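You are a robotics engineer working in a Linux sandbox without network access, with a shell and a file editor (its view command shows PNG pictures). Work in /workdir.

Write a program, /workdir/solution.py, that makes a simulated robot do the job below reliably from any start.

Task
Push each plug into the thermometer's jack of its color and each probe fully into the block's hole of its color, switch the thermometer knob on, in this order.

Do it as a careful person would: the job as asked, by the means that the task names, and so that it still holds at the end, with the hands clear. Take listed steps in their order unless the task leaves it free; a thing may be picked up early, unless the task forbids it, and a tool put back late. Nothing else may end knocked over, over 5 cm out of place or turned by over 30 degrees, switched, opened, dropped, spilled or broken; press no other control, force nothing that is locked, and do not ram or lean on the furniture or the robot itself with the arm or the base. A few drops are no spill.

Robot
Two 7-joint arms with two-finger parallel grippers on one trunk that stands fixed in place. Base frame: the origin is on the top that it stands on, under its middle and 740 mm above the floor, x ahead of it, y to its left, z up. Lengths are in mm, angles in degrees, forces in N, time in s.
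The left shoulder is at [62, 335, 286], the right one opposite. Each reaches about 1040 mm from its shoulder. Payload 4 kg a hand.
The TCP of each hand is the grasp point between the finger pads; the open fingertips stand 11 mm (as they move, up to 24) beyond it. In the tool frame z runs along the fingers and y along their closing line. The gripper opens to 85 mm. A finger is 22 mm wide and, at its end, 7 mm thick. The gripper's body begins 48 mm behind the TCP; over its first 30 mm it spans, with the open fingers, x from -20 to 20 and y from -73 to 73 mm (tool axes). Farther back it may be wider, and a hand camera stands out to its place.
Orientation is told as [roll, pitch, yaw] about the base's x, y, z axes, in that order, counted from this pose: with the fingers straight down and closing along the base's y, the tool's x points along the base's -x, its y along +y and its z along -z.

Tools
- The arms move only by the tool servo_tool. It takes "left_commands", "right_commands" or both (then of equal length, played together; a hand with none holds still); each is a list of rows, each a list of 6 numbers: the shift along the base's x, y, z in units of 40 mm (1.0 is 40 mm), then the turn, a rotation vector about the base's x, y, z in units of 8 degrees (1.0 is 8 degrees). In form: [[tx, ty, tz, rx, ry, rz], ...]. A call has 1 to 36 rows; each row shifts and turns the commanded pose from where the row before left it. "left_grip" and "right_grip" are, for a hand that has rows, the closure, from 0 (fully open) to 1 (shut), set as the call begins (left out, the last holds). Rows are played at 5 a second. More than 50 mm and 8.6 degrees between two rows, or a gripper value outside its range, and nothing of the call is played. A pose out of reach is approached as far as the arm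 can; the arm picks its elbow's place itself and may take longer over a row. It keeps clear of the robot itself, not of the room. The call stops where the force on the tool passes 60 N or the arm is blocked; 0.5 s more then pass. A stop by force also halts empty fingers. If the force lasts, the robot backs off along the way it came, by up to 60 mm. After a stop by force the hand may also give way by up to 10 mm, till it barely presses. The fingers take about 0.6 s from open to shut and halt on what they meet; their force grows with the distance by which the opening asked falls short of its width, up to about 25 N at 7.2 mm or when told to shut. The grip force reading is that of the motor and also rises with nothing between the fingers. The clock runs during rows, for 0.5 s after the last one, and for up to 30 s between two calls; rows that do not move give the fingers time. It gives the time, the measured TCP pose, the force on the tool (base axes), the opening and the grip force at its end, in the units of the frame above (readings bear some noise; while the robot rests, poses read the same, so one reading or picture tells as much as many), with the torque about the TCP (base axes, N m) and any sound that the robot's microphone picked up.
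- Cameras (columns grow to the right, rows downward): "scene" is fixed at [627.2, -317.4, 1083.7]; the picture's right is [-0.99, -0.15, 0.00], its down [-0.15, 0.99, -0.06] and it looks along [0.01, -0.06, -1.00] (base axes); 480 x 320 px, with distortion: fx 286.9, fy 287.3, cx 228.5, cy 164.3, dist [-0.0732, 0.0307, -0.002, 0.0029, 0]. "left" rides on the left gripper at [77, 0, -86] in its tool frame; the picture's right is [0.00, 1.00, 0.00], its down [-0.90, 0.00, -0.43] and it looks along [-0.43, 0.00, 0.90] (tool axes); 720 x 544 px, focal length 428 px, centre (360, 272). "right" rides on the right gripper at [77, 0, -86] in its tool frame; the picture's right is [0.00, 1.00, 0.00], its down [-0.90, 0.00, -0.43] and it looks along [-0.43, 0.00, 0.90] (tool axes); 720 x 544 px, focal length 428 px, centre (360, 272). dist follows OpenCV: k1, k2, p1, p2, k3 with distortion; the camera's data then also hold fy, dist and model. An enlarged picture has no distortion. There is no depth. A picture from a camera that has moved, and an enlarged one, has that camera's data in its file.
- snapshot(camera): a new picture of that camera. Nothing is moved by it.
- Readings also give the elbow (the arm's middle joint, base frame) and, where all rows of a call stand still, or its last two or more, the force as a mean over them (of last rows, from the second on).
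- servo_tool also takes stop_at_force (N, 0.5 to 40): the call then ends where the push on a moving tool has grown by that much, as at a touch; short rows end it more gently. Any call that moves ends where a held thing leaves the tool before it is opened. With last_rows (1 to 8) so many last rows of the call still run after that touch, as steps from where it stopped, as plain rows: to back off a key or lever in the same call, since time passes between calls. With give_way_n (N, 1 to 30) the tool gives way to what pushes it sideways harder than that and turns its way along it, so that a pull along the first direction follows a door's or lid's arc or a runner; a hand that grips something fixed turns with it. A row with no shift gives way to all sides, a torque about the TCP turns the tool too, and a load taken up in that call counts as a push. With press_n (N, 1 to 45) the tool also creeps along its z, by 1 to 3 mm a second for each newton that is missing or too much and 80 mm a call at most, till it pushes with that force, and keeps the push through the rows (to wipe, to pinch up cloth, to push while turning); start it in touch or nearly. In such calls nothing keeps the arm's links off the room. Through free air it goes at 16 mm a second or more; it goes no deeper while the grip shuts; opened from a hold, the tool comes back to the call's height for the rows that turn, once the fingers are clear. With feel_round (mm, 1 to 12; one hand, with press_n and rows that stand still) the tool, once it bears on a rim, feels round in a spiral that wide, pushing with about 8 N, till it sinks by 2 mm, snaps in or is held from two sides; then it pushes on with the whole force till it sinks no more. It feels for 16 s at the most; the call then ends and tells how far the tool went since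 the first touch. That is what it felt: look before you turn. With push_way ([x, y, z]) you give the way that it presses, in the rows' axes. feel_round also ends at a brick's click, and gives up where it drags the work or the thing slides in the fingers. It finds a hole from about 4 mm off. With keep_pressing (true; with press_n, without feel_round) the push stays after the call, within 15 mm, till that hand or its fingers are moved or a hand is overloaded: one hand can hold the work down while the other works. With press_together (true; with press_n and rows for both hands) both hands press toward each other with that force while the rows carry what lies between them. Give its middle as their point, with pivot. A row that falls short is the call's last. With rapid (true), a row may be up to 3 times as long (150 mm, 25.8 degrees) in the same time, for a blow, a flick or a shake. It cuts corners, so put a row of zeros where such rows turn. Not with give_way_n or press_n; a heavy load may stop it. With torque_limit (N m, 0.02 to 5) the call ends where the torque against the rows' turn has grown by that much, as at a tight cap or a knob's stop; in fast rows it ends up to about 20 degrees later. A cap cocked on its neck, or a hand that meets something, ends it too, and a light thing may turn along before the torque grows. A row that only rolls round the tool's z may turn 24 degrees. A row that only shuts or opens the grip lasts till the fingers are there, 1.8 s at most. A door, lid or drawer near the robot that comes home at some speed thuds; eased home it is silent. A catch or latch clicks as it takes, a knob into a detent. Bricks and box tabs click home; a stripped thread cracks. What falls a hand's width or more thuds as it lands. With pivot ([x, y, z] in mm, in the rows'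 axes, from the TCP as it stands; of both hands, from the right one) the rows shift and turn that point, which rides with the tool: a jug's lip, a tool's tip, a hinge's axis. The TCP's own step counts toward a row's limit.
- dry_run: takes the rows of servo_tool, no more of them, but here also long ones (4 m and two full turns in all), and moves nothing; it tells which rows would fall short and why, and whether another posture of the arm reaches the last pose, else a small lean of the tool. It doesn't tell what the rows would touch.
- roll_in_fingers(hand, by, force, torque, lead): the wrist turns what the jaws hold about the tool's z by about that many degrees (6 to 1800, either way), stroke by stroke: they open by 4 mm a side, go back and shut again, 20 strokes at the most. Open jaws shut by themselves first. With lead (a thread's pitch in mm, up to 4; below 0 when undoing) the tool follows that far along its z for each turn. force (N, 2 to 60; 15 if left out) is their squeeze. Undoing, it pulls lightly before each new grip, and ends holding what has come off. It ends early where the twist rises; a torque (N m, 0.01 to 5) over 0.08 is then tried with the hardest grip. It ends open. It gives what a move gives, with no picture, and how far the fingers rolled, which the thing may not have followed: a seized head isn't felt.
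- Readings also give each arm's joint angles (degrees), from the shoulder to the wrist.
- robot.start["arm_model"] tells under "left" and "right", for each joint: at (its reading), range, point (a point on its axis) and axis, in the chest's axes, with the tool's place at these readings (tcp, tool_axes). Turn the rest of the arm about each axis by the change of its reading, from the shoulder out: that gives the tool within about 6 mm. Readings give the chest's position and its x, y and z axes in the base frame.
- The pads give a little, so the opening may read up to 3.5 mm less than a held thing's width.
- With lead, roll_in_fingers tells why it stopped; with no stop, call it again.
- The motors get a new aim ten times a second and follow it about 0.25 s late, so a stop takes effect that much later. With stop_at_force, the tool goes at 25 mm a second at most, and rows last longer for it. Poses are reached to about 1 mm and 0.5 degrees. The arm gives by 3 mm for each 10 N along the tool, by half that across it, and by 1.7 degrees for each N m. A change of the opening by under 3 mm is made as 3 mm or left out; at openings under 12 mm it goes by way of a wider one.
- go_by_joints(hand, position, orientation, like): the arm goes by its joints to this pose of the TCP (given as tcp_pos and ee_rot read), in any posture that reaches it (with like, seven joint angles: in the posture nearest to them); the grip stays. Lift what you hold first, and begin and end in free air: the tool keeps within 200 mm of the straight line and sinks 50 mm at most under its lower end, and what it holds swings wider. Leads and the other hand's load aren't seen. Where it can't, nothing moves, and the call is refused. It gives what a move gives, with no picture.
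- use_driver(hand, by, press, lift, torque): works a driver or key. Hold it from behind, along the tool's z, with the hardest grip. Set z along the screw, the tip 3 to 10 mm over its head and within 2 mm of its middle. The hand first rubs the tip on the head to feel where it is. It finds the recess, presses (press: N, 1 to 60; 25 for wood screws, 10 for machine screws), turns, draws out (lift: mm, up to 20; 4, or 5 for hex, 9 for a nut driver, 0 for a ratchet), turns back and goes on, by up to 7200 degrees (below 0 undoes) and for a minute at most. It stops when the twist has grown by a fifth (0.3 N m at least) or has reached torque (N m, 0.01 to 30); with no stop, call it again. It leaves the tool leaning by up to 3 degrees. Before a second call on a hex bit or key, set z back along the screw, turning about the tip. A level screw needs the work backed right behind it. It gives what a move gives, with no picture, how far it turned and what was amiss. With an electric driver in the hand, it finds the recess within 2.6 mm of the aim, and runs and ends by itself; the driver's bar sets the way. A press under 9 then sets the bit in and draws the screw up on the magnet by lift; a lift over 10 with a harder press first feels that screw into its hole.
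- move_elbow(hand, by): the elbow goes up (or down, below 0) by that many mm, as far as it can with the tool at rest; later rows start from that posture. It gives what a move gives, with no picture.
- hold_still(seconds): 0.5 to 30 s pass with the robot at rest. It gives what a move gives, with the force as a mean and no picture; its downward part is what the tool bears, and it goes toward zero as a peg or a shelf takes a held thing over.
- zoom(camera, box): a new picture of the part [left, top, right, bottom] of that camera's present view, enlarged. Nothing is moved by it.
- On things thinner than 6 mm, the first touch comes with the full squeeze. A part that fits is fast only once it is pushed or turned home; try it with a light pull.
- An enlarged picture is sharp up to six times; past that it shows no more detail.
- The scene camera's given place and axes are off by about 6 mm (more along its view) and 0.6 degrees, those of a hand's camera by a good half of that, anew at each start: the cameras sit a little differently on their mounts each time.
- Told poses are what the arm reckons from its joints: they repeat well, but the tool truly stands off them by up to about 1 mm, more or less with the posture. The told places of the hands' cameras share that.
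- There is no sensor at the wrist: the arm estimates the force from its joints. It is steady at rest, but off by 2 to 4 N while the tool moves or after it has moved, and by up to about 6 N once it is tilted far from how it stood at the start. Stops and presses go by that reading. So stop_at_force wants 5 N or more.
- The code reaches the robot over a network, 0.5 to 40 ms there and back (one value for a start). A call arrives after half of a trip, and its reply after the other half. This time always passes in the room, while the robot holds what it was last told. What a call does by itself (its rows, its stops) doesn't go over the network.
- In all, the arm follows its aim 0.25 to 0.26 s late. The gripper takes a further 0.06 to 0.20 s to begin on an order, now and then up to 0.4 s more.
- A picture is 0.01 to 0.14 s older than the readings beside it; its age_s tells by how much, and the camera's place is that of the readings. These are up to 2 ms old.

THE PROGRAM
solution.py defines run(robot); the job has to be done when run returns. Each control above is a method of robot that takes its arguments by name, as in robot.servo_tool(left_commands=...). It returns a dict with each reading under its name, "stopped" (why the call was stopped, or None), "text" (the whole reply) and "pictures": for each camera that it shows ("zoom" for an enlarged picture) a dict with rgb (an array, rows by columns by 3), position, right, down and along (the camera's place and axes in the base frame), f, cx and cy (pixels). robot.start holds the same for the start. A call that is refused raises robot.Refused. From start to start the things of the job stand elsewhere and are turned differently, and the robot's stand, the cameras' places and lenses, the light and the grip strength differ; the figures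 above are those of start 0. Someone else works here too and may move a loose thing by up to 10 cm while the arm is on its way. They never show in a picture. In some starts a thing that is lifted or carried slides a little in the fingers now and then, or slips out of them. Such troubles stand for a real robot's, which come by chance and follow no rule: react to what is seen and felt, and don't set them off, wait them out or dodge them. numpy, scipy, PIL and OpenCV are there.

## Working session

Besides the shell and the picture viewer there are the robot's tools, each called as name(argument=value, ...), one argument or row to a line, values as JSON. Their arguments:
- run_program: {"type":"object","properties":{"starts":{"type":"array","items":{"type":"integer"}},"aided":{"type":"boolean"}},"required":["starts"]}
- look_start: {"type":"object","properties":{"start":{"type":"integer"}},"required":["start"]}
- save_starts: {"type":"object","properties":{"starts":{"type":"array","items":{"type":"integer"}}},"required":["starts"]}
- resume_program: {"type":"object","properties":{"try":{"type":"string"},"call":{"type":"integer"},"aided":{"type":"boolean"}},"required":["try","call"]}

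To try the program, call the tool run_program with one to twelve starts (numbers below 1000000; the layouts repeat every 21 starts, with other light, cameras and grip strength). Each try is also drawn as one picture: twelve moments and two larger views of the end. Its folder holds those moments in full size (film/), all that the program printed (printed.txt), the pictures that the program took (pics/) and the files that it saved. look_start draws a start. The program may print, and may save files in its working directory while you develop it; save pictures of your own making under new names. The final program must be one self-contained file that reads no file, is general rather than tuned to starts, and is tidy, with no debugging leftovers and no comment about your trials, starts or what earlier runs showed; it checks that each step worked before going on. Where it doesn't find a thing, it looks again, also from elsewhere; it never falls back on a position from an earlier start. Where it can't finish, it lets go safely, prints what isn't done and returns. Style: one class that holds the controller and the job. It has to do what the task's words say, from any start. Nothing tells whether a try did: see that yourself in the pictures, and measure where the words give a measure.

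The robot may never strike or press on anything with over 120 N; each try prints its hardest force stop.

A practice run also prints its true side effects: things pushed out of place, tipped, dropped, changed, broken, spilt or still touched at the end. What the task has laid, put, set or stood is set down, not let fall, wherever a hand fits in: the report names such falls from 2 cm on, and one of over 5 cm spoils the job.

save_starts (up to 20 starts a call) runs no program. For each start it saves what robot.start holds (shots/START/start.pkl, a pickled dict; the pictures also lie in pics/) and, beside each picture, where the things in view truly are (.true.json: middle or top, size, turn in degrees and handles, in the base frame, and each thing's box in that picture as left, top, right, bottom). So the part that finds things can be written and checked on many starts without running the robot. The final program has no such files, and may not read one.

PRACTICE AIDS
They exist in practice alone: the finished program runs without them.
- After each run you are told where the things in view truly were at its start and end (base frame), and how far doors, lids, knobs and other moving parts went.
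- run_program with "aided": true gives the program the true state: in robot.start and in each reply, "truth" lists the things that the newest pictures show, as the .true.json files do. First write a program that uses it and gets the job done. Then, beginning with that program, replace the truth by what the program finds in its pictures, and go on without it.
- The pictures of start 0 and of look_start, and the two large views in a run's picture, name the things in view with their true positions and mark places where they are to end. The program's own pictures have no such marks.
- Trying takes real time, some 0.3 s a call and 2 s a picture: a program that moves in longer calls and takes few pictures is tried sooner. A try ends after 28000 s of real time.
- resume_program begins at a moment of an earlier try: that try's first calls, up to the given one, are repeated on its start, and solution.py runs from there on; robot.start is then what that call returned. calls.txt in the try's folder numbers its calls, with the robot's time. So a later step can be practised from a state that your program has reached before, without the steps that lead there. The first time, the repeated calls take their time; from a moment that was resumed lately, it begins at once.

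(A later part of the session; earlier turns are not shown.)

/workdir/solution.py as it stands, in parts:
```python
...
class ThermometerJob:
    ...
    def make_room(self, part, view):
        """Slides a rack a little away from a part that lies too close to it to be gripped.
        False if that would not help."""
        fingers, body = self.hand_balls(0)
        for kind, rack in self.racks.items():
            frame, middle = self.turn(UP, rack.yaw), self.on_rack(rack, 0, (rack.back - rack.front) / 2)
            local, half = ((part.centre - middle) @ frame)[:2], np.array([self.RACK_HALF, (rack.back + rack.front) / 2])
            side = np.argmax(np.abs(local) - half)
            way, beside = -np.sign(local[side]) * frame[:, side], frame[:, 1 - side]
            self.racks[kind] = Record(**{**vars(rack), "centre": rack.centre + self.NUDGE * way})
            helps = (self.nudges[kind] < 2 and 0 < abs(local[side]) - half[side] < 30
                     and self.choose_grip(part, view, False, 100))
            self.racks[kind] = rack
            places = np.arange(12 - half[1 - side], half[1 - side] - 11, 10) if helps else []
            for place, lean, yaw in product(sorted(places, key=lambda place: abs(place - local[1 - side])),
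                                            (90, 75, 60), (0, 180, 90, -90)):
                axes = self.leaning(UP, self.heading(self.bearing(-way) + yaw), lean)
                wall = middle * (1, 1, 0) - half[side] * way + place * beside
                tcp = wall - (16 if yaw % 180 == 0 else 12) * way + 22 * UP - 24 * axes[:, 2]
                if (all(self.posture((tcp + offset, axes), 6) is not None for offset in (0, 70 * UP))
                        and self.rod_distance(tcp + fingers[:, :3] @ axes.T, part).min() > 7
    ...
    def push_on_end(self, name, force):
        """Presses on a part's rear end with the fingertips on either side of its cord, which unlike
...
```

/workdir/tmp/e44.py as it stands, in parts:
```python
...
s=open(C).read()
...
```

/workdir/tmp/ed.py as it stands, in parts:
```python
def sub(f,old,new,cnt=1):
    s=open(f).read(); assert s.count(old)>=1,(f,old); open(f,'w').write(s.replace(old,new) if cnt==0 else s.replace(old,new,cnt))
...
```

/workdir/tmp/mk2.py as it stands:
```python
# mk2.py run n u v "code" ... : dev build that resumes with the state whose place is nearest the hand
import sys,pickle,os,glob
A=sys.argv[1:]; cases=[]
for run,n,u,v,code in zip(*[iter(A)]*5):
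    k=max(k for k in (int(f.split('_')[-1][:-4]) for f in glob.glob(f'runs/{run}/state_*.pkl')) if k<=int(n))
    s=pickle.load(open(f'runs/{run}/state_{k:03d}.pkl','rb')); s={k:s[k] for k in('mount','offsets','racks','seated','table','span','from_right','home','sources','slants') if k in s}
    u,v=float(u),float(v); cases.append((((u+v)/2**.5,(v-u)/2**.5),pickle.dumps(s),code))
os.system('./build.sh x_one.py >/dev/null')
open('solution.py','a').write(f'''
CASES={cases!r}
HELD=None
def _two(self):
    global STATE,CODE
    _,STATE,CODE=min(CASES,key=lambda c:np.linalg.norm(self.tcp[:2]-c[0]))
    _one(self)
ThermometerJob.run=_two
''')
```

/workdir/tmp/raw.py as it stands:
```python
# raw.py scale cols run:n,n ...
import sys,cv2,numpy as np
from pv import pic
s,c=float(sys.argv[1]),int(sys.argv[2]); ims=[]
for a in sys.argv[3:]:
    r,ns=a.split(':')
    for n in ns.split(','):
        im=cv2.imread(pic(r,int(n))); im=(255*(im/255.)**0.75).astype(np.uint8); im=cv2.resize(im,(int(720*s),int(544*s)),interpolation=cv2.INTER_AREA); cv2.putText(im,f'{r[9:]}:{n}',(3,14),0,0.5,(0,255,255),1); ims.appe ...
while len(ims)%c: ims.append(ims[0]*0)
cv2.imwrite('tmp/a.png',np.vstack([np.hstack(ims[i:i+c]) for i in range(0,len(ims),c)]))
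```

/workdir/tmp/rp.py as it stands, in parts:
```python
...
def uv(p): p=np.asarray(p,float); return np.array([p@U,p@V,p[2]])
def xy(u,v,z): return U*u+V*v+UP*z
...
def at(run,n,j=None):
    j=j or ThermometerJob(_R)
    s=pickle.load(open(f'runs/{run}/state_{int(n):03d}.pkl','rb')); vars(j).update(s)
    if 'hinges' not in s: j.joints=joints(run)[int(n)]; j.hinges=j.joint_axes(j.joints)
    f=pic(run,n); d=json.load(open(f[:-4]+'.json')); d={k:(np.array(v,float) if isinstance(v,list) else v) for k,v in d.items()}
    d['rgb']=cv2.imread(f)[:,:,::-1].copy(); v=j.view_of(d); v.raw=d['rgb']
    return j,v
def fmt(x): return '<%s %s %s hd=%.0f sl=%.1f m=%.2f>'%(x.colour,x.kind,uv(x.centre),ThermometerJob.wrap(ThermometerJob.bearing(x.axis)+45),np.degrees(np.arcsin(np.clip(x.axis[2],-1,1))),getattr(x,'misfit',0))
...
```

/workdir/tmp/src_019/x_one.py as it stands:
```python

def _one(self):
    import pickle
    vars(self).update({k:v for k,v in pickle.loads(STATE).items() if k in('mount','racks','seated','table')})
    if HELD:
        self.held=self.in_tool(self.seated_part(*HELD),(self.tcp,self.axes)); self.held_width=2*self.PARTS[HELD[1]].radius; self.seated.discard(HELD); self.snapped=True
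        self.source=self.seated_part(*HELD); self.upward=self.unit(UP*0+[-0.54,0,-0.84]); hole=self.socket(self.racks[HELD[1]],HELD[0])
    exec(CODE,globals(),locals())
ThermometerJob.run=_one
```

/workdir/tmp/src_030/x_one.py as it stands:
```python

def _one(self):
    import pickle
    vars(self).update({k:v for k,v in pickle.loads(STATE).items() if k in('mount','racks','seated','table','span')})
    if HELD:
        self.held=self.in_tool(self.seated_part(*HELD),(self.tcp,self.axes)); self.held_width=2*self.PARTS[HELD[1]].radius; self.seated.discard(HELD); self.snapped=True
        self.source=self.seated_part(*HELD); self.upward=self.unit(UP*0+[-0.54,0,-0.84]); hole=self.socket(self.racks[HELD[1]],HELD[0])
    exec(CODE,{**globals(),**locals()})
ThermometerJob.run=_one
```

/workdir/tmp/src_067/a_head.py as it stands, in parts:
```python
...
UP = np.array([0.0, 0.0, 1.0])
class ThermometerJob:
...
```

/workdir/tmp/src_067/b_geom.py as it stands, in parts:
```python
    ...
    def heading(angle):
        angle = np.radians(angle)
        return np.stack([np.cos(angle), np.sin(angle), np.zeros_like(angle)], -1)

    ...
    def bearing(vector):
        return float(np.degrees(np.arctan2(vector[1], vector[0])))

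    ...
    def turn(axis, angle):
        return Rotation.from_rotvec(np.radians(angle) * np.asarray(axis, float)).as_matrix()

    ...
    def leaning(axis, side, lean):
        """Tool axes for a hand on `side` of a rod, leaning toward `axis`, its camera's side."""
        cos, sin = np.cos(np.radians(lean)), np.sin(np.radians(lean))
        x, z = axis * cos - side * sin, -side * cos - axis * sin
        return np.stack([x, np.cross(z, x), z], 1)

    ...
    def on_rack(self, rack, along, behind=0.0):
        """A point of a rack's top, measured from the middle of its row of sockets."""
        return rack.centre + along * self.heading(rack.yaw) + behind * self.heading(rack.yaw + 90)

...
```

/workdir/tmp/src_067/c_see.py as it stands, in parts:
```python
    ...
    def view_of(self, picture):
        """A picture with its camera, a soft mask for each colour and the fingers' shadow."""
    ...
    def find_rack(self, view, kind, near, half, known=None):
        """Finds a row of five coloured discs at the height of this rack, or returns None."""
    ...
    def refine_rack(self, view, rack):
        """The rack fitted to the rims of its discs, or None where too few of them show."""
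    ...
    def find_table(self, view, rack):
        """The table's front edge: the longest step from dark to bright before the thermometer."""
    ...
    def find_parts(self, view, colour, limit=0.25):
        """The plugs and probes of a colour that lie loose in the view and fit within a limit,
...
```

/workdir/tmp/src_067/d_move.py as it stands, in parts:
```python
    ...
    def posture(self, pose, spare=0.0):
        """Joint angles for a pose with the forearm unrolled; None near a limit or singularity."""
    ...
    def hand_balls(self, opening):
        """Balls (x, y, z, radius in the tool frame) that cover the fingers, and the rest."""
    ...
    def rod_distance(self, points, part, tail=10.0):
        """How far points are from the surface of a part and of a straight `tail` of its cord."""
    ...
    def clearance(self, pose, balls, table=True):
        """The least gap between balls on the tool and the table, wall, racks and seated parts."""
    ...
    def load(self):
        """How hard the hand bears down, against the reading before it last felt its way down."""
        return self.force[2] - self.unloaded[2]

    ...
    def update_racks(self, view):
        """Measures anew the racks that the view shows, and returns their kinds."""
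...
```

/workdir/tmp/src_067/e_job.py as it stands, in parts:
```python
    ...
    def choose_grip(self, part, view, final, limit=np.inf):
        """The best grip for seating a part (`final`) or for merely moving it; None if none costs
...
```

```bash
cd /workdir; export PYTHONPATH=$PYTHONPATH:tmp; sed -n 925,965p runs/058_start256/log.txt | cut -c1-170; python3 tmp/raw.py 0.45 4 058_start256:528,545,552,556,579,592,606,609 
```

```text
< find_hole [727.9 313.6  80. ]
< fit_held <blue probe c=[736.4 312.1 192.7] hd=121 sl=89 m=69.45>
  truth [736.8 311.1 164. ] hd 142.0 tilt 1 err [-0.1  0.5 -1.3]
    #582 t=939 servo command=2 [727.6 292.  194.6] q [-30  55 -17  71 -53  64 115] F [-1.3 -0.2  0.7] w 13.6 
    #583 t=942 servo command=22 stop_at=6 [728.  292.5 181.6] q [-30  56 -17  71 -53  63 116] F [-0.6 -0.4  1.6] w 13.6 stopped in row 16 (right hand): the force on the t
    #584 t=943 servo command=1 [728.2 292.  186. ] q [-30  56 -17  71 -52  63 116] F [-0.9  0.1 -0.7] w 13.6 
  touched err [15.5  1.5 20.3]
    #585 t=944 servo command=2 [728.4 292.4 185.4] q [-30  56 -17  72 -53  62 116] F [-1.6 -0.3 -0.3] w 13.6 
    #586 zoom right
  held <blue probe c=[722.3 311.3 173.8] hd=-36 sl=90>
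< find_point [ 0.2 -0.4  0. ]
< find_hole [727.8 314.   80. ]
    #587 t=945 servo command=2 [734.5 295.  185.5] q [-30  57 -17  69 -53  64 116] F [-2.2 -0.1 -0.5] w 13.6 
    #588 t=948 servo command=11 stop_at=6 [734.5 295.  172.1] q [-30  58 -17  70 -53  63 117] F [-1.5  0.2  0.6] w 13.6 
< enter True
    #589 t=950 servo command=14 stop_at=12 [734.3 295.4 141.5] q [-31  61 -18  70 -53  61 120] F [-1.1 -0.5 -2.8] w 13.6 stopped in row 11 (right hand): the force on the 
    #590 t=952 servo command=6 press_n=15.5 push_wa=[0, 0, -1] [734.5 295.6 131.2] q [-31  62 -18  70 -53  60 121] F [-3.  -4.4  7.9] w 13.1 
    #591 t=954 servo command=6 press_n=15.5 push_wa=[0, 0, -1] [734.2 295.2 114.5] q [-31  64 -18  70 -53  59 122] F [-2.1 -0.2  6.3] w 13.1 
    #592 t=956 servo command=6 press_n=15.5 push_wa=[0, 0, -1] [734.4 295.1 111.2] q [-31  64 -18  70 -53  59 123] F [-3.2 -2.2 13.1] w 13.1  heard: snap
    #593 t=957 servo command=6 press_n=15.5 push_wa=[0, 0, -1] [734.3 295.  111.1] q [-31  64 -19  70 -53  59 123] F [-2.4 -0.9 15.2] w 13.1 
    #594 t=959 servo command=6 press_n=2.5 push_wa=[0, 0, -1] [734.2 294.8 111.3] q [-31  64 -18  70 -53  59 123] F [-0.4  2.5  4.4] w 13.1 
    #595 t=960 servo command=3 grip=0.68 [733.6 292.2 108.1] q [-31  64 -18  71 -52  59 122] F [-0.8  0.7  0.8] w 27.2 
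    #596 t=961 servo command=1 [733.5 292.1 117.4] q [-31  63 -18  71 -52  59 121] F [-1.8 -0.1 -1.6] w 27.2 
    #597 t=962 servo command=3 [747.3 256.5 141.9] q [-34  60 -18  71 -51  63 120] F [-2.3  1.2 -1. ] w 27.2 
> push_on_end ((blue,probe),9)
    #598 t=963 servo command=3 grip=0.68 [747.5 256.  141.1] q [-34  61 -18  71 -51  63 120] F [-2.1  1.3 -1. ] w 27.2 
    #599 t=965 servo command=7 [738.9 253.  156.5] q [-47  68 -31  84 -68  58 143] F [-0.1  0.9 -0.4] w 27.2 
    #600 snapshot right
< standing_out -0.50
    #601 t=967 servo command=1 grip=0.88 [737.2 263.6 142.6] q [-46  70 -31  84 -68  57 144] F [ 0.3 -0.6  0.8] w 10.4 
    #602 t=968 servo command=3 [730.7 297.3 141.3] q [-42  71 -32  83 -71  53 145] F [ 0.  -0.8 -0.1] w 10.4 
    #603 t=969 servo command=6 stop_at=6 [730.2 298.4 134.6] q [-42  72 -32  83 -71  53 145] F [-0.8 -0.7  1.9] w 10.4 stopped in row 5 (right hand): the force on the too
    #604 t=972 servo command=12 press_n=8.9 push_wa=[0, 0, -1] [730.4 298.4 134.1] q [-42  72 -33  82 -70  54 146] F [-1.8 -1.6  8. ] w 10.9 
    #605 t=974 servo command=6 press_n=2.9 push_wa=[0, 0, -1] [730.4 298.2 134.5] q [-42  72 -32  83 -70  53 145] F [-1.5 -1.   4.3] w 10.4 
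    #606 t=975 servo command=3 grip=0.68 [731.3 297.4 133.8] q [-42  72 -32  82 -70  53 145] F [ 0.2 -1.   0.9] w 27.2 
    #607 t=976 servo command=1 [730.4 297.8 143.8] q [-43  70 -33  83 -70  53 145] F [ 0.4 -2.  -1.6] w 27.5 
    #608 t=977 servo command=3 [738.8 254.3 151.7] q [-47  69 -32  85 -68  57 144] F [-1.1  0.8  0. ] w 27.5 
< push_on_end 0.01
> install ((yellow,probe))
> clear_socket ((yellow,probe))
    #609 t=978 servo command=4 [739.4 253.4 163.3] q [-31  49 -15  83 -52  50 112] F [-1.3  1.1 -0.6] w 27.5 
```

```bash
cd /workdir; export PYTHONPATH=$PYTHONPATH:tmp; cat > tmp/t110.py <<'E'
from rp import *
import rp
def clean(run,n,j):
    f=f'runs/{run}/pics/{n:03d}_right.png'; d=json.load(open(f[:-4]+'.json')); d={k:(np.array(v,float) if isinstance(v,list) else v) for k,v in d.items()}
    d['rgb']=cv2.imread(f)[:,:,::-1].copy()
    cam=np.stack([d['right'],d['down'],d['along']],1); loc=np.array([[0,1,0],[-.9026,0,-.4305],[-.4305,0,.9026]]).T
    j.axes=cam@np.linalg.inv(loc); j.tcp=d['position']-j.axes@j.CAMERA; j.opening=85
    v=j.view_of(d); v.raw=d['rgb']; return v
class R: Refused=KeyError; start=pickle.load(open('/workdir/shots/13/start.pkl','rb'))
def setup():
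    j=ThermometerJob(R)
    j0,_=at('058_start256',528); j.racks=dict(j0.racks)
    v=clean('059_start265',245,j)
    for k in j.racks: j.racks[k]=j.refine_rack(v,j.find_rack(v,k,xy(720,220,0),320))
    j.table=j.find_table(v,j.racks['plug'])
    j.seated={(c,'plug') for c in ('red','yellow','green','purple')}
    return j
if __name__=='__main__':
  for n in (357,696):
    j=setup(); v=clean('059_start265',n,j); j.update_racks(v)
    p=j.find_parts(v,'yellow')[0]; print(fmt(p),[(uv(r.centre),r.yaw+45) for r in j.racks.values()],j.shoulder)
    print(j.choose_grip(p,v,False))
    for kind,rack in list(j.racks.items()):
        frame, middle = j.turn(UP, rack.yaw), j.on_rack(rack, 0, (rack.back - rack.front) / 2)
        local, half = ((p.centre - middle) @ frame)[:2], np.array([j.RACK_HALF, (rack.back + rack.front) / 2])
        side = np.argmax(np.abs(local) - half)
        way, beside = -np.sign(local[side]) * frame[:, side], frame[:, 1 - side]
        for nd in (16,22,32):
            j.racks[kind] = Record(**{**vars(rack), "centre": rack.centre + nd * way})
            g=j.choose_grip(p,v,False); print(kind,local,half,side,nd,g and (g.lean,g.twist,g.slide,g.roll,g.cost))
        j.racks[kind]=rack
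        fingers, body = j.hand_balls(0)
        for place in np.arange(12 - half[1 - side], half[1 - side] - 11, 10):
          out=[]
          for lean,yaw in product((90,75,60),(0,180,90,-90)):
            axes = j.leaning(UP, j.heading(j.bearing(-way) + yaw), lean)
            wall = middle * (1, 1, 0) - half[side] * way + place * beside
            tcp = wall - (16 if yaw % 180 == 0 else 12) * way + 22 * UP - 24 * axes[:, 2]
            out.append('%d/%4.0f/%3.0f'%(all(j.posture((tcp + offset, axes), 6) is not None for offset in (0, 70 * UP)),j.rod_distance(tcp + fingers[:, :3] @ axes.T, p).min(),j.clearance((tcp + 5 * way, axes), body)))
          if kind=='plug': print(place,*out)
E
python3 tmp/t110.py
```

```text
Traceback (most recent call last):
  File "/workdir/tmp/t110.py", line 20, in <module>
    j=setup(); v=clean('059_start265',n,j); j.update_racks(v)
  File "/workdir/tmp/t110.py", line 12, in setup
    j0,_=at('058_start256',528); j.racks=dict(j0.racks)
         ~~^^^^^^^^^^^^^^^^^^^^
  File "/workdir/tmp/rp.py", line 22, in at
    s=pickle.load(open(f'runs/{run}/state_{int(n):03d}.pkl','rb')); vars(j).update(s)
                  ~~~~^^^^^^^^^^^^^^^^^^^^^^^^^^^^^^^^^^^^^^^^^^^
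FileNotFoundError: [Errno 2] No such file or directory: 'runs/058_start256/state_528.pkl'
```

View /workdir/tmp/a.png

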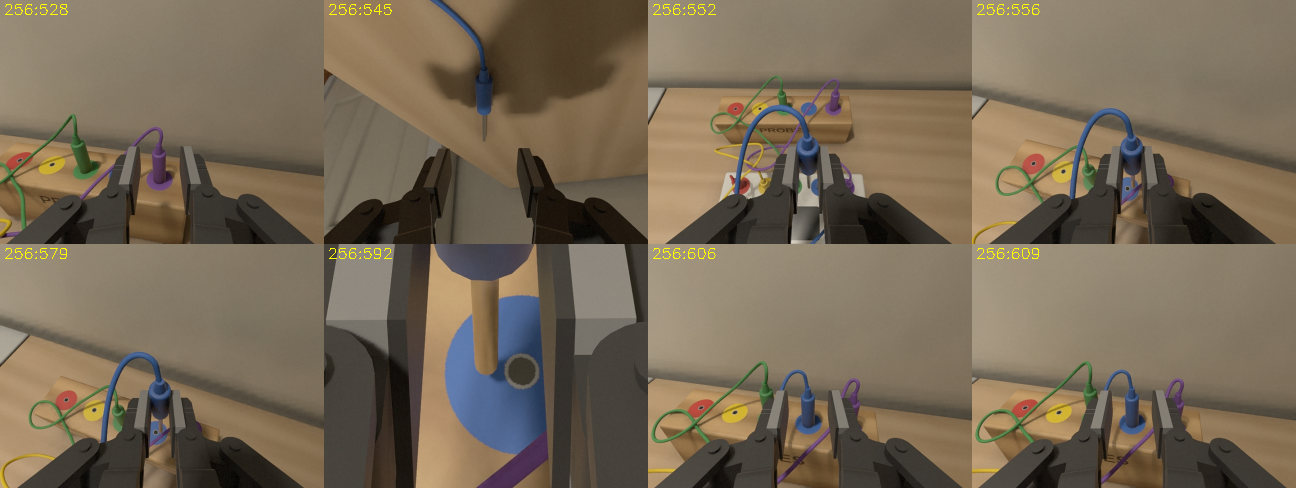

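```bash
cd /workdir; export PYTHONPATH=$PYTHONPATH:tmp; sed -n 964,1000p runs/058_start256/log.txt | cut -c1-150; python3 tmp/raw.py 0.6 3 058_start256:532,535,549,600,627,630; sed -i "s/at('058_start256',528)/at('058_start256',600)/" tmp/t110.py; python3 tmp/t110.py; cat src/x_film.py
```

```text
> clear_socket ((yellow,probe))
    #609 t=978 servo command=4 [739.4 253.4 163.3] q [-31  49 -15  83 -52  50 112] F [-1.3  1.1 -0.6] w 27.5 
    #610 t=980 servo command=4 [740.  245.  181.7] q [-21  44  -5  77 -39  55  94] F [-0.4  1.2 -5.9] w 27.5 
    #611 t=982 servo command=8 [739.5 254.1 154.1] q [-47  68 -32  85 -67  56 143] F [-1.3 -0.2 -1.2] w 27.5 
    #612 t=983 servo command=4 [777.2 261.1 152. ] q [-45  71 -30  75 -64  60 136] F [-2.1  0.1 -0.8] w 27.5 
    #613 t=985 servo command=4 [799.4 264.4 158. ] q [-38  63 -22  70 -57  57 121] F [-0.9 -0.2 -0.7] w 27.5 
    #614 t=986 servo command=4 [798.5 264.7 168.9] q [-19  52  -3  61 -36  61  89] F [-0.4 -0.5 -1. ] w 27.5 
    #615 t=987 servo command=4 [800.9 245.3 198.6] q [-21  50  -3  60 -35  65  89] F [-0.9  1.2 -1.2] w 27.5 
    #616 t=989 servo command=4 [804.3 225.1 226.3] q [-23  48  -3  59 -35  69  89] F [-0.9  0.2 -1.6] w 27.5 
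    #617 t=989 servo command=1 [806.6 220.1 234.3] q [-24  47  -3  59 -35  70  88] F [-1.6  0.1 -1.4] w 27.5 
    #618 t=991 servo command=3 grip=0.0 [806.7 220.5 234.7] q [-23  47  -2  58 -34  70  88] F [-1.4 -0.3 -1.1] w 85.1 
    #619 t=993 servo command=8 [643.3 262.5 216.6] q [  6  34   9  80 -20  58  56] F [-1.5 -0.6 -1.2] w 85.1 
    #620 snapshot right
< cords_near set()
< cords_near set()
    #621 t=995 servo command=3 grip=0.0 [643.4 262.5 216.5] q [  6  34   9  80 -20  58  56] F [-1.4 -0.6 -1.2] w 85.1 
> sweep (((yellow,probe)))
    #622 t=997 servo command=9 [634.1  91.6 345.5] q [-13  12  10  91 -26  70  75] F [-1.4 -0.5 -1.2] w 85.1 
    #623 snapshot right
loose (<red probe c=[586.1  41.2   7. ] hd=14 sl=0 m=0.06>,<yellow probe c=[534.2  76.7   7. ] hd=50 sl=0 m=0.08>)
< entangled False
> inspect ((yellow,probe))
    #624 t=1000 servo command=10 [534.    5.2 145.3] q [-22  14   9 134 -46  35 114] F [-0.9  0.6 -0.3] w 85.1 
    #625 snapshot right
< inspect (<yellow probe c=[534.3  76.7   7. ] hd=50 sl=0 m=0.08>,<view 625>)
  truth [514.8  53.7   6. ] hd 224.0 tilt 86 err [0.1 0.1 1. ]
< choose_grip <grip 28 0 7 r0 cost 4>
< choose_grip None
> hover (<yellow probe c=[534.3  76.7   7. ] hd=50 sl=0 m=0.08>,<view 625>,<grip 28 0 7 r0 cost 4>)
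    #626 t=1002 servo command=3 grip=0.47 [534.1   5.4 145.5] q [-22  14   9 134 -46  35 114] F [-0.9  0.7 -0.3] w 45.1 
    #627 t=1006 servo command=18 [542.5  86.5  81.2] q [ 14  48  20  88 -11  75  14] F [-0.6  1.3  0.7] w 45.1 
    #628 snapshot right
< hover <yellow probe c=[534.3  76.7   7. ] hd=50 sl=0 m=0.15>
  truth [514.8  53.7   6. ] hd 224.0 tilt 86 err [0.2 0.1 0.9]
> pick (<yellow probe c=[534.3  76.7   7. ] hd=50 sl=0 m=0.15>,<grip 28 0 7 r0 cost -1>)
    #629 t=1008 servo command=3 grip=0.71 [542.4  86.6  81.4] q [ 14  48  20  88 -11  75  14] F [-0.6  1.4  0.7] w 25.3 
    #630 t=1009 servo command=3 [541.5  86.   43.1] q [ 13  51  19  89 -12  70  14] F [ 0.5 -0.5  0.3] w 25.3 
<yellow probe [830.6 179.4   7. ] hd=85 sl=0.0 m=0.08> [(array([706.3, 192.5,  34. ]), np.float64(0.1808950192718939)), (array([702.4, 285.2,  80. ]), np.float64(-12.686095547205696))] [  60.  -329.9  285.9]
None
plug [124.3  18.6] [115.  52.] 0 16 None
plug [124.3  18.6] [115.  52.] 0 22 (-20, 0, 0, 12, np.float64(27.039093900471926))
plug [124.3  18.6] [115.  52.] 0 32 (0, 0, 0, 0, np.float64(0.004722352605313063))
-40.0 1/  17/ 11 1/  17/ 11 1/  17/  8 1/  17/  8 0/  19/ 15 1/  15/  7 1/  15/  7 1/  16/  7 0/  21/ 19 1/  13/  4 0/  13/  4 1/  14/  4
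-30.0 1/  17/ 11 1/  17/ 11 1/  17/  8 1/  17/  8 0/  19/ 15 1/  15/  7 1/  15/  7 1/  15/  7 0/  20/ 19 1/  13/  4 0/  13/  4 1/  13/  4
-20.0 1/  17/ 11 1/  17/ 11 1/  17/  8 1/  17/  8 0/  19/ 15 1/  15/  7 1/  15/  7 1/  15/  7 0/  20/ 19 1/  13/  4 0/  13/  4 1/  13/  4
-10.0 1/  14/ 11 1/  14/ 11 1/  13/  8 1/  13/  8 0/  15/ 15 1/  12/  7 1/  10/  7 1/  15/  7 0/  16/ 19 1/  10/  2 0/   8/  1 1/  13/  4
0.0 1/  12/ 11 1/  12/ 11 1/  12/  8 1/  12/  8 0/  14/ 15 1/  10/  7 0/  10/  7 1/  12/  7 0/  14/ 19 1/   8/  2 0/   8/  3 1/  11/  4
10.0 1/  12/ 11 1/  12/ 11 1/  12/  8 1/  12/  8 0/  14/ 15 1/  10/  7 0/  10/  6 1/  10/  7 0/  14/ 19 1/   8/ -3 0/   8/  3 1/   8/  4
20.0 1/  12/ 11 1/  12/ 11 1/  12/  8 1/  12/  8 0/  13/ 15 1/  10/  7 0/  10/  4 1/  10/  7 0/  13/ 19 1/   8/ -3 0/   8/  1 1/   8/  4
30.0 1/  12/ 11 1/  12/ 11 1/  12/  5 1/  12/  5 0/  13/ 15 1/  10/  4 0/  10/  7 1/  10/  7 0/  13/ 19 1/   8/ -3 0/   8/ -4 1/   8/  4
40.0 1/  12/ 11 1/  12/ 11 1/  12/  6 1/  12/  6 0/  13/ 15 1/  10/  2 0/  12/  2 1/  10/  5 0/  13/ 19 1/   8/ -5 0/  11/-10 1/   8/  4
probe [148.3 -75. ] [115.  30.] 1 16 None
probe [148.3 -75. ] [115.  30.] 1 22 (-20, 0, np.float64(60.0), 0, np.float64(91.72203063964844))
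probe [148.3 -75. ] [115.  30.] 1 32 (0, 0, np.float64(52.0), 0, np.float64(86.49145126342773))
<yellow probe [830.1 178.3   7. ] hd=85 sl=0.0 m=0.09> [(array([705.4, 192.2,  34. ]), np.float64(0.1866966766316409)), (array([702.4, 285.2,  80. ]), np.float64(-12.686095547205696))] [  60.  -329.9  285.9]
None
plug [124.6  17.7] [115.  52.] 0 16 None
plug [124.6  17.7] [115.  52.] 0 22 (-20, 0, 0, 12, np.float64(27.151311948895454))
plug [124.6  17.7] [115.  52.] 0 32 (0, 0, 0, 0, np.float64(0.2802301049232483))
-40.0 1/  17/ 11 1/  17/ 11 1/  17/  8 1/  17/  8 0/  19/ 15 1/  15/  7 1/  15/  7 1/  15/  7 0/  20/ 19 1/  13/  4 0/  13/  4 1/  13/  4
-30.0 1/  17/ 11 1/  17/ 11 1/  17/  8 1/  17/  8 0/  19/ 15 1/  15/  7 1/  15/  7 1/  15/  7 0/  20/ 19 1/  13/  4 0/  13/  4 1/  13/  4
-20.0 1/  17/ 11 1/  17/ 11 1/  16/  8 1/  16/  8 0/  19/ 15 1/  15/  7 1/  14/  7 1/  15/  7 0/  19/ 19 1/  13/  4 0/  13/  4 1/  13/  4
-10.0 1/  13/ 11 1/  13/ 11 1/  12/  8 1/  12/  8 0/  15/ 15 1/  12/  7 1/  10/  7 1/  14/  7 0/  15/ 19 1/  10/  2 0/   8/  1 1/  13/  4
0.0 1/  12/ 11 1/  12/ 11 1/  12/  8 1/  12/  8 0/  14/ 15 1/  10/  7 1/  10/  7 1/  12/  7 0/  14/ 19 1/   8/  2 0/   8/  3 1/  10/  4
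10.0 1/  12/ 11 1/  12/ 11 1/  12/  8 1/  12/  8 0/  13/ 15 1/  10/  7 0/  10/  6 1/  10/  7 0/  13/ 19 1/   8/ -3 0/   8/  3 1/   8/  4
20.0 1/  12/ 11 1/  12/ 11 1/  12/  8 1/  12/  8 0/  13/ 15 1/  10/  7 0/  10/  4 1/  10/  7 0/  13/ 19 1/   8/ -3 0/   8/  1 1/   8/  4
30.0 1/  12/ 11 1/  12/ 11 1/  12/  5 1/  12/  5 0/  13/ 15 1/  10/  4 0/  10/  7 1/  10/  7 0/  13/ 19 1/   8/ -3 0/   8/ -4 1/   8/  4
40.0 1/  12/ 11 1/  12/ 11 1/  12/  6 1/  12/  6 0/  13/ 15 1/  10/  2 0/  12/  2 1/  10/  5 0/  13/ 19 1/   8/ -5 0/  11/-10 1/   8/  4
probe [148.1 -76.3] [115.  30.] 1 16 None
probe [148.1 -76.3] [115.  30.] 1 22 (-20, 0, np.float64(60.0), 0, np.float64(89.31311416625977))
probe [148.1 -76.3] [115.  30.] 1 32 (0, 0, np.float64(52.0), 0, np.float64(84.13628959655762))

_lift0,_travel0,_row0=ThermometerJob.lift_clear,ThermometerJob.travel,ThermometerJob.check_row
def _lift(self,c):
    self._film=True
    try: return _lift0(self,c)
    finally: self._film=False
def _travel(self,*a):
    _travel0(self,*a)
    if getattr(self,'_film',0) and self.held: self.robot.snapshot(camera='scene')
ThermometerJob.lift_clear,ThermometerJob.travel=_lift,_travel

_run0=ThermometerJob.run
def _run(self):
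    _run0(self); self.look_at(self.table_point(0,230),330,10)
ThermometerJob.run=_run
```

View /workdir/tmp/a.png

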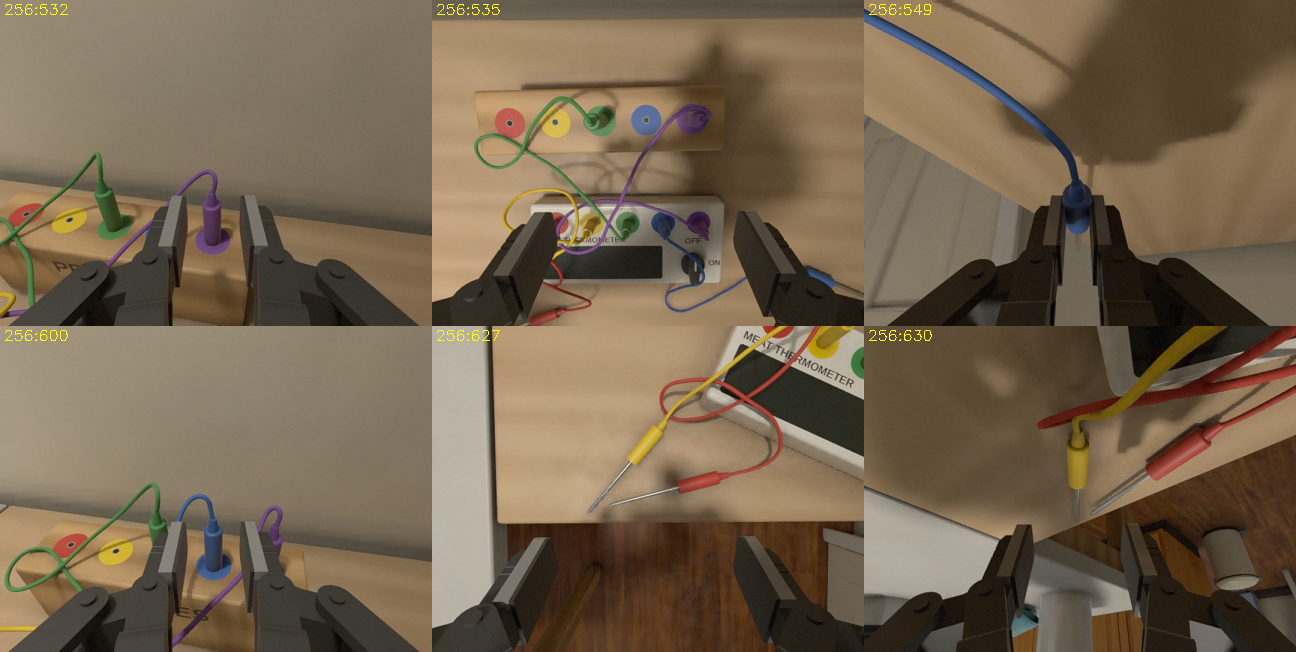

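```bash
cd /workdir; export PYTHONPATH=$PYTHONPATH:tmp; cat src/x_one.py; cat tmp/ed.py; cat > tmp/e67.py <<'E'
from ed import *
sub(J,'''            self.racks[kind] = Record(**{**vars(rack), "centre": rack.centre + self.NUDGE * way})
            helps = (self.nudges[kind] < 2 and 0 < abs(local[side]) - half[side] < 30
                     and self.choose_grip(part, view, False, 100))
''','''            leeway = (2 - self.nudges[kind]) * self.NUDGE
            self.racks[kind] = Record(**{**vars(rack), "centre": rack.centre + leeway * way})
            helps = leeway and 0 < abs(local[side]) - half[side] < 30 and self.choose_grip(part, view, False, 100)
''')
E
python3 tmp/e67.py
cat > tmp/spy.py <<'E'

def _spy(self):
    side=-_U; axes=self.leaning(UP,side,5); cam=self.tcp*(1,1,0)-60*_V+400*side+210*UP
    ang=Rotation.from_matrix(axes@self.DOWNWARD).as_euler('xyz',degrees=True)
    r=self.robot.go_by_joints(hand='left',position=(cam-axes@self.CAMERA).tolist(),orientation=ang.tolist())
    self._spot=self.tcp*(1,1,0)-70*_V+150*UP
def _shot(self,scene=True):
    for cam,w,h in (('left',190,143),('scene',60,45))[:1+scene]:
        p=self._cams.get(cam) or self._cams.setdefault(cam,self.robot.snapshot(camera=cam)['pictures'][cam])
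        d=self._spot-p['position']; x=int(p['f']*(d@p['right'])/(d@p['along'])+p['cx']); y=int(p['f']*(d@p['down'])/(d@p['along'])+p['cy'])
        self.robot.zoom(camera=cam,box=[max(x-w,0),max(y-h,0),x+w,y+h])
ThermometerJob.spy,ThermometerJob.shot,ThermometerJob._cams=_spy,_shot,{}
E
python3 tmp/mk2.py 058_start256 600 739 254 "self.spy(); self.shot()
axes=self.leaning(UP,self.unit(-self.axes[:,2]*(1,1,0)),55)
P=self.between((self.tcp,self.axes),(self.tcp+(self.axes-axes)@self.PADS-10*axes[:,2],axes),self.PADS,10)
for i in (0,2,4): self.play(P[i:i+2]); self.shot()
" && cat tmp/spy.py >> solution.py && python3 -m py_compile solution.py; sed -n 604,610p runs/058_start256/calls.txt
```

```text
def _one(self):
    import pickle
    vars(self).update({k:v for k,v in pickle.loads(STATE).items() if k in('mount','offsets','racks','seated','table','span','from_right','home','sources','slants')})
    if HELD:
        self.held=self.in_tool(self.seated_part(*HELD),(self.tcp,self.axes)); self.held_width=2*self.PARTS[HELD[1]].radius; self.seated.discard(HELD); self.snapped=True
        self.upward=self.unit(UP*0+[-0.54,0,-0.84]); hole=self.socket(self.racks[HELD[1]],HELD[0])
    exec(CODE,{**globals(),**locals()})
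ThermometerJob.run=_one
def sub(f,old,new,cnt=1):
    s=open(f).read(); assert s.count(old)>=1,(f,old); open(f,'w').write(s.replace(old,new) if cnt==0 else s.replace(old,new,cnt))
def between(f,a,b,new):
    s=open(f).read(); i=s.index(a); k=s.index(b,i) if b else len(s); open(f,'w').write(s[:i]+new+s[k:])
H,I,G,C,D,J,Z=['/workdir/src/'+n for n in 'a_head.py a2_init.py b_geom.py c_see.py d_move.py e_job.py z_dev.py'.split()]
604 972.2 s servo_tool
605 973.9 s servo_tool
606 975.2 s servo_tool
607 976.1 s servo_tool
608 977.2 s servo_tool
609 978.5 s servo_tool
610 979.8 s servo_tool
```

```bash
cd /workdir; export PYTHONPATH=$PYTHONPATH:tmp; python3 tmp/mk2.py 058_start256 600 739 254 "self.spy(); self.shot()
self.push_on_end(('blue','probe'),9); self.shot()
axes=self.leaning(UP,self.unit(-self.axes[:,2]*(1,1,0)),55)
P=self.between((self.tcp,self.axes),(self.tcp+(self.axes-axes)@self.PADS-10*axes[:,2],axes),self.PADS,10)
for i in (0,2,4): self.play(P[i:i+2]); self.shot()
self.shift(-25*self.axes[:,2]); self.shot()
" && cat tmp/spy.py >> solution.py && python3 -m py_compile solution.py
```

```text
(no output)
```

resume_program(
  try="058_start256",
  call=597,
)

```text
start 256: the program ran to its end; ended at 992 s after 30 calls; force stops 0; side effects: none; picture: runs/060_start256/film.png
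truly, at the start (base frame, mm): red lead middle [862.0, -489.0, 2.0]; red plug middle [794.0, -596.0, 6.0], turned -42.0 degrees; red probe middle [738.0, -591.0, 7.0], turned -42.0 degrees; yellow lead middle [809.0, -405.0, 2.0]; yellow plug middle [752.0, -518.0, 6.0], turned -36.0 degrees; yellow probe middle [698.0, -520.0, 7.0], turned -36.0 degrees; green lead middle [485.0, -105.0, 2.0]; green plug middle [436.0, -222.0, 6.0], turned -32.0 degrees; green probe middle [382.0, -227.0, 7.0], turned -32.0 degrees; blue lead middle [956.0, -502.0, 2.0]; blue plug middle [898.0, -614.0, 6.0], turned -37.0 degrees; blue probe middle [843.0, -615.0, 7.0], turned -37.0 degrees; purple lead middle [530.0, -179.0, 2.0]; purple plug middle [484.0, -297.0, 6.0], turned -31.0 degrees; purple probe middle [429.0, -304.0, 7.0], turned -31.0 degrees; thermometer knob middle [654.0, -453.0, 43.0], turned to 0.0 degrees (shut 0.0, open 90.0)
truly, at the end (base frame, mm): red lead middle [517.0, -349.0, 40.0]; red plug middle [575.0, -302.0, 46.0], turned -61.0 degrees; red probe middle [417.0, -371.0, 7.0], turned 66.0 degrees; yellow lead middle [572.0, -305.0, 79.0]; yellow plug middle [605.0, -332.0, 46.0], turned -50.0 degrees; yellow probe middle [401.0, -326.0, 6.0], turned 93.0 degrees; green lead middle [649.0, -255.0, 95.0]; green plug middle [634.0, -362.0, 46.0], turned -51.0 degrees; green probe middle [706.0, -264.0, 70.0], turned -122.0 degrees; blue lead middle [728.0, -382.0, 86.0]; blue plug middle [664.0, -392.0, 46.0], turned -96.0 degrees; blue probe middle [736.0, -293.0, 70.0], turned 7.0 degrees; purple lead middle [680.0, -340.0, 103.0]; purple plug middle [694.0, -421.0, 46.0], turned -48.0 degrees; purple probe middle [766.0, -322.0, 70.0], turned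 -90.0 degrees; thermometer knob middle [653.0, -454.0, 43.0], turned to 0.0 degrees (shut 0.0, open 90.0)
truly, parts that move: thermometer knob turns from 0 (shut) to 90 (open) degrees: 0 at the start, 0 to 0 on the way, 0 at the end
real 42 s
```

```bash
cd /workdir; cut -c1-140 runs/060_start256/log.txt | grep -v zoom | tail -24; ls runs/060_start256/pics | grep png | tr '\n' ' '; cat > tmp/zz.py <<'E'
import sys,glob,cv2,numpy as np,os
run,w,c=sys.argv[1],int(sys.argv[2]),int(sys.argv[3]); sel=eval('np.s_['+(sys.argv[4] if len(sys.argv)>4 else ':')+']')
fs=sorted(glob.glob(f'runs/{run}/pics/*_zoom.png'),key=lambda s:int(os.path.basename(s).split('_')[0]))[sel]; ims=[]
for f in fs:
    im=cv2.resize((255*(cv2.imread(f)/255.)**0.7).astype(np.uint8),(w,w*3//4),interpolation=cv2.INTER_AREA); cv2.putText(im,os.path.basename(f)[:-9],(3,14),0,0.5,(0,255,255),1); ims.append(im)
while len(ims)%c: ims.append(ims[0]*0)
cv2.imwrite('tmp/a.png',np.vstack([np.hstack(ims[i:i+c]) for i in range(0,len(ims),c)]))
E
python3 tmp/zz.py 060_start256 480 3 ::2
```

```text
    #1 t=972 go_by hand=left positio=[440.26527083767655, -162.61808458006223, 125.79761437063699] orienta=[0.0, 85.0, 135.0] [747.4 256.3 1
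    #2 snapshot left
    #4 snapshot scene
> push_on_end ((blue,probe),9)
    #6 t=974 servo command=3 grip=0.68 [747.4 256.3 141.5] q [-34  61 -18  71 -51  63 120] F [-2.1  1.1 -1. ] w 27.2 
    #7 t=976 servo command=7 [738.9 253.  155.7] q [-47  68 -31  84 -68  58 143] F [-0.6 -0.1 -1.4] w 27.2 
    #8 snapshot right
< standing_out -0.50
    #9 t=977 servo command=1 grip=0.88 [737.4 263.3 142.9] q [-46  70 -31  83 -68  57 144] F [-1.3  0.4 -0.7] w 10.4 
    #10 t=978 servo command=3 [731.1 297.  142.3] q [-42  70 -32  83 -70  54 144] F [-1.1 -0.4 -0.2] w 10.4 
    #11 t=980 servo command=6 stop_at=6 [730.2 297.4 134.4] q [-42  72 -32  82 -70  54 145] F [-0.4  0.6  1.1] w 10.4 stopped in row 6 (righ
    #12 t=983 servo command=12 press_n=8.8 push_wa=[0, 0, -1] [730.7 297.6 134.1] q [-43  72 -33  82 -71  54 146] F [-1.6 -0.4  7.8] w 10.9 
    #13 t=984 servo command=6 press_n=2.8 push_wa=[0, 0, -1] [730.7 297.3 134.3] q [-43  72 -33  82 -70  54 145] F [-1.2  0.9  3.7] w 10.9 
    #14 t=986 servo command=3 grip=0.68 [731.1 297.3 132.1] q [-42  72 -32  82 -70  53 145] F [-0.4  0.6 -0.4] w 26.9 
    #15 t=986 servo command=1 [731.1 296.9 141.1] q [-43  71 -33  83 -70  53 144] F [ 0.4 -0.3 -2.4] w 26.4 
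    #16 t=988 servo command=3 [739.5 253.4 150.2] q [-47  69 -31  84 -68  57 144] F [-0.6  1.3 -0.9] w 26.9 
< push_on_end -0.05
    #19 t=988 servo command=2 [739.1 252.4 155.5] q [-41  58 -25  85 -62  51 130] F [-0.6 -0.2 -1.2] w 26.9 
    #22 t=990 servo command=2 [739.6 253.7 162.9] q [-31  49 -16  82 -52  50 113] F [-1.6 -0.4 -1.6] w 26.9 
    #25 t=991 servo command=2 [739.4 252.8 166.6] q [-19  45  -4  77 -38  53  94] F [-1.1  0.1 -0.8] w 26.9 
    #28 t=992 servo command=2 [742.8 239.1 188.3] q [-20  43  -4  76 -38  56  94] F [-1.3  0.4 -1.9] w 26.9 
656_left.png 657_zoom.png 658_scene.png 659_zoom.png 662_right.png 671_zoom.png 672_zoom.png 674_zoom.png 675_zoom.png 677_zoom.png 678_zoom.png 680_zoom.png 681_zoom.png 683_zoom.png 684_zoom.png 
```

View /workdir/tmp/a.png

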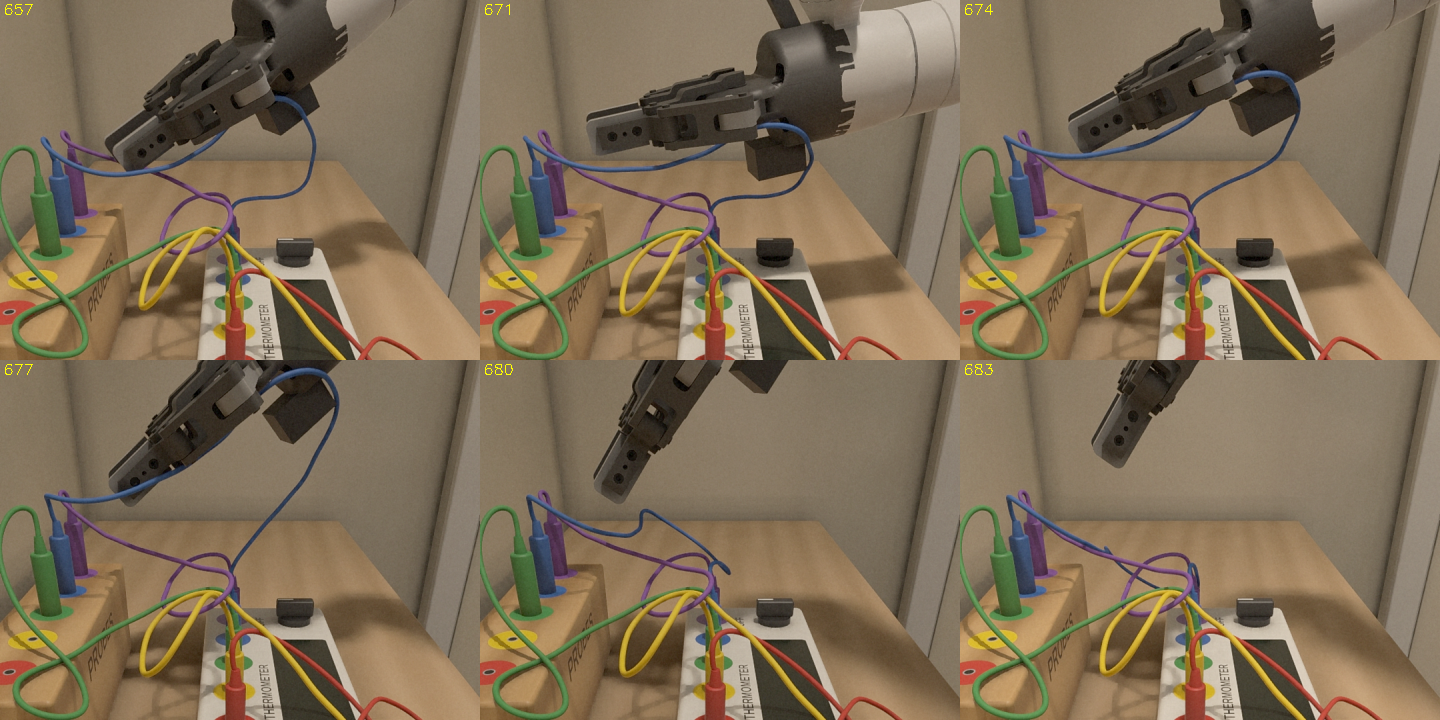

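```bash
cd /workdir; export PYTHONPATH=$PYTHONPATH:tmp; cat > tmp/mk3.sh <<'E'
#!/bin/bash
cd /workdir; export PYTHONPATH=$PYTHONPATH:tmp
python3 tmp/mk2.py 058_start256 600 739 254 "self.spy(); self.push_on_end(('blue','probe'),9); S=lambda s=self:s.shot(False); S()
$1" && cat tmp/spy.py >> solution.py && python3 -m py_compile solution.py
E
chmod +x tmp/mk3.sh; tmp/mk3.sh "for i in range(3): self.shift(35*UP); S()"
```

```text
(no output)
```

resume_program(
  try="058_start256",
  call=597,
)

```text
start 256: the program ran to its end; ended at 990 s after 20 calls; force stops 0; side effects: none; picture: runs/061_start256/film.png
truly, at the start (base frame, mm): red lead middle [862.0, -489.0, 2.0]; red plug middle [794.0, -596.0, 6.0], turned -42.0 degrees; red probe middle [738.0, -591.0, 7.0], turned -42.0 degrees; yellow lead middle [809.0, -405.0, 2.0]; yellow plug middle [752.0, -518.0, 6.0], turned -36.0 degrees; yellow probe middle [698.0, -520.0, 7.0], turned -36.0 degrees; green lead middle [485.0, -105.0, 2.0]; green plug middle [436.0, -222.0, 6.0], turned -32.0 degrees; green probe middle [382.0, -227.0, 7.0], turned -32.0 degrees; blue lead middle [956.0, -502.0, 2.0]; blue plug middle [898.0, -614.0, 6.0], turned -37.0 degrees; blue probe middle [843.0, -615.0, 7.0], turned -37.0 degrees; purple lead middle [530.0, -179.0, 2.0]; purple plug middle [484.0, -297.0, 6.0], turned -31.0 degrees; purple probe middle [429.0, -304.0, 7.0], turned -31.0 degrees; thermometer knob middle [654.0, -453.0, 43.0], turned to 0.0 degrees (shut 0.0, open 90.0)
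truly, at the end (base frame, mm): red lead middle [516.0, -349.0, 40.0]; red plug middle [575.0, -302.0, 46.0], turned -61.0 degrees; red probe middle [417.0, -371.0, 7.0], turned 66.0 degrees; yellow lead middle [572.0, -305.0, 79.0]; yellow plug middle [605.0, -332.0, 46.0], turned -50.0 degrees; yellow probe middle [400.0, -326.0, 6.0], turned 93.0 degrees; green lead middle [649.0, -255.0, 95.0]; green plug middle [634.0, -362.0, 46.0], turned -51.0 degrees; green probe middle [706.0, -264.0, 70.0], turned -122.0 degrees; blue lead middle [726.0, -385.0, 92.0]; blue plug middle [664.0, -392.0, 46.0], turned -96.0 degrees; blue probe middle [736.0, -293.0, 70.0], turned 6.0 degrees; purple lead middle [680.0, -341.0, 103.0]; purple plug middle [694.0, -421.0, 46.0], turned -48.0 degrees; purple probe middle [766.0, -322.0, 70.0], turned -90.0 degrees; thermometer knob middle [653.0, -454.0, 43.0], turned to 0.0 degrees (shut 0.0, open 90.0)
truly, parts that move: thermometer knob turns from 0 (shut) to 90 (open) degrees: 0 at the start, 0 to 0 on the way, 0 at the end
real 39 s
```

```bash
cd /workdir; tmp/mk3.sh "self.shift(25*UP); t,a=self.tcp,self.axes
for r in (40,-40,0): self.move((t,self.turn(a[:,2],r)@a)); S()"
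```

```text
(no output)
```

resume_program(
  try="058_start256",
  call=597,
)

```text
start 256: the program ran to its end; ended at 995 s after 21 calls; force stops 0; side effects: th blue lead is still touched; picture: runs/062_start256/film.png
truly, at the start (base frame, mm): red lead middle [862.0, -489.0, 2.0]; red plug middle [794.0, -596.0, 6.0], turned -42.0 degrees; red probe middle [738.0, -591.0, 7.0], turned -42.0 degrees; yellow lead middle [809.0, -405.0, 2.0]; yellow plug middle [752.0, -518.0, 6.0], turned -36.0 degrees; yellow probe middle [698.0, -520.0, 7.0], turned -36.0 degrees; green lead middle [485.0, -105.0, 2.0]; green plug middle [436.0, -222.0, 6.0], turned -32.0 degrees; green probe middle [382.0, -227.0, 7.0], turned -32.0 degrees; blue lead middle [956.0, -502.0, 2.0]; blue plug middle [898.0, -614.0, 6.0], turned -37.0 degrees; blue probe middle [843.0, -615.0, 7.0], turned -37.0 degrees; purple lead middle [530.0, -179.0, 2.0]; purple plug middle [484.0, -297.0, 6.0], turned -31.0 degrees; purple probe middle [429.0, -304.0, 7.0], turned -31.0 degrees; thermometer knob middle [654.0, -453.0, 43.0], turned to 0.0 degrees (shut 0.0, open 90.0)
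truly, at the end (base frame, mm): red lead middle [516.0, -349.0, 40.0]; red plug middle [575.0, -302.0, 46.0], turned -61.0 degrees; red probe middle [417.0, -371.0, 7.0], turned 66.0 degrees; yellow lead middle [570.0, -305.0, 77.0]; yellow plug middle [605.0, -332.0, 46.0], turned -50.0 degrees; yellow probe middle [399.0, -326.0, 6.0], turned 93.0 degrees; green lead middle [641.0, -259.0, 96.0]; green plug middle [634.0, -362.0, 46.0], turned -51.0 degrees; green probe middle [683.0, -282.0, 70.0], turned -138.0 degrees; blue lead middle [655.0, -399.0, 131.0]; blue plug middle [664.0, -392.0, 46.0], turned -96.0 degrees; blue probe middle [705.0, -318.0, 79.0], turned 9.0 degrees; purple lead middle [658.0, -349.0, 101.0]; purple plug middle [694.0, -421.0, 46.0], turned -48.0 degrees; purple probe middle [726.0, -354.0, 70.0], turned -106.0 degrees; thermometer knob middle [653.0, -454.0, 43.0], turned to 0.0 degrees (shut 0.0, open 90.0)
truly, parts that move: thermometer knob turns from 0 (shut) to 90 (open) degrees: 0 at the start, 0 to 0 on the way, 0 at the end
real 51 s
```

```bash
cd /workdir; tmp/mk3.sh "self.shift(25*UP); t,a=self.tcp,self.axes
for r in (50,-50,0): self.move((t+r*a[:,1],a)); S()"
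```

```text
(no output)
```

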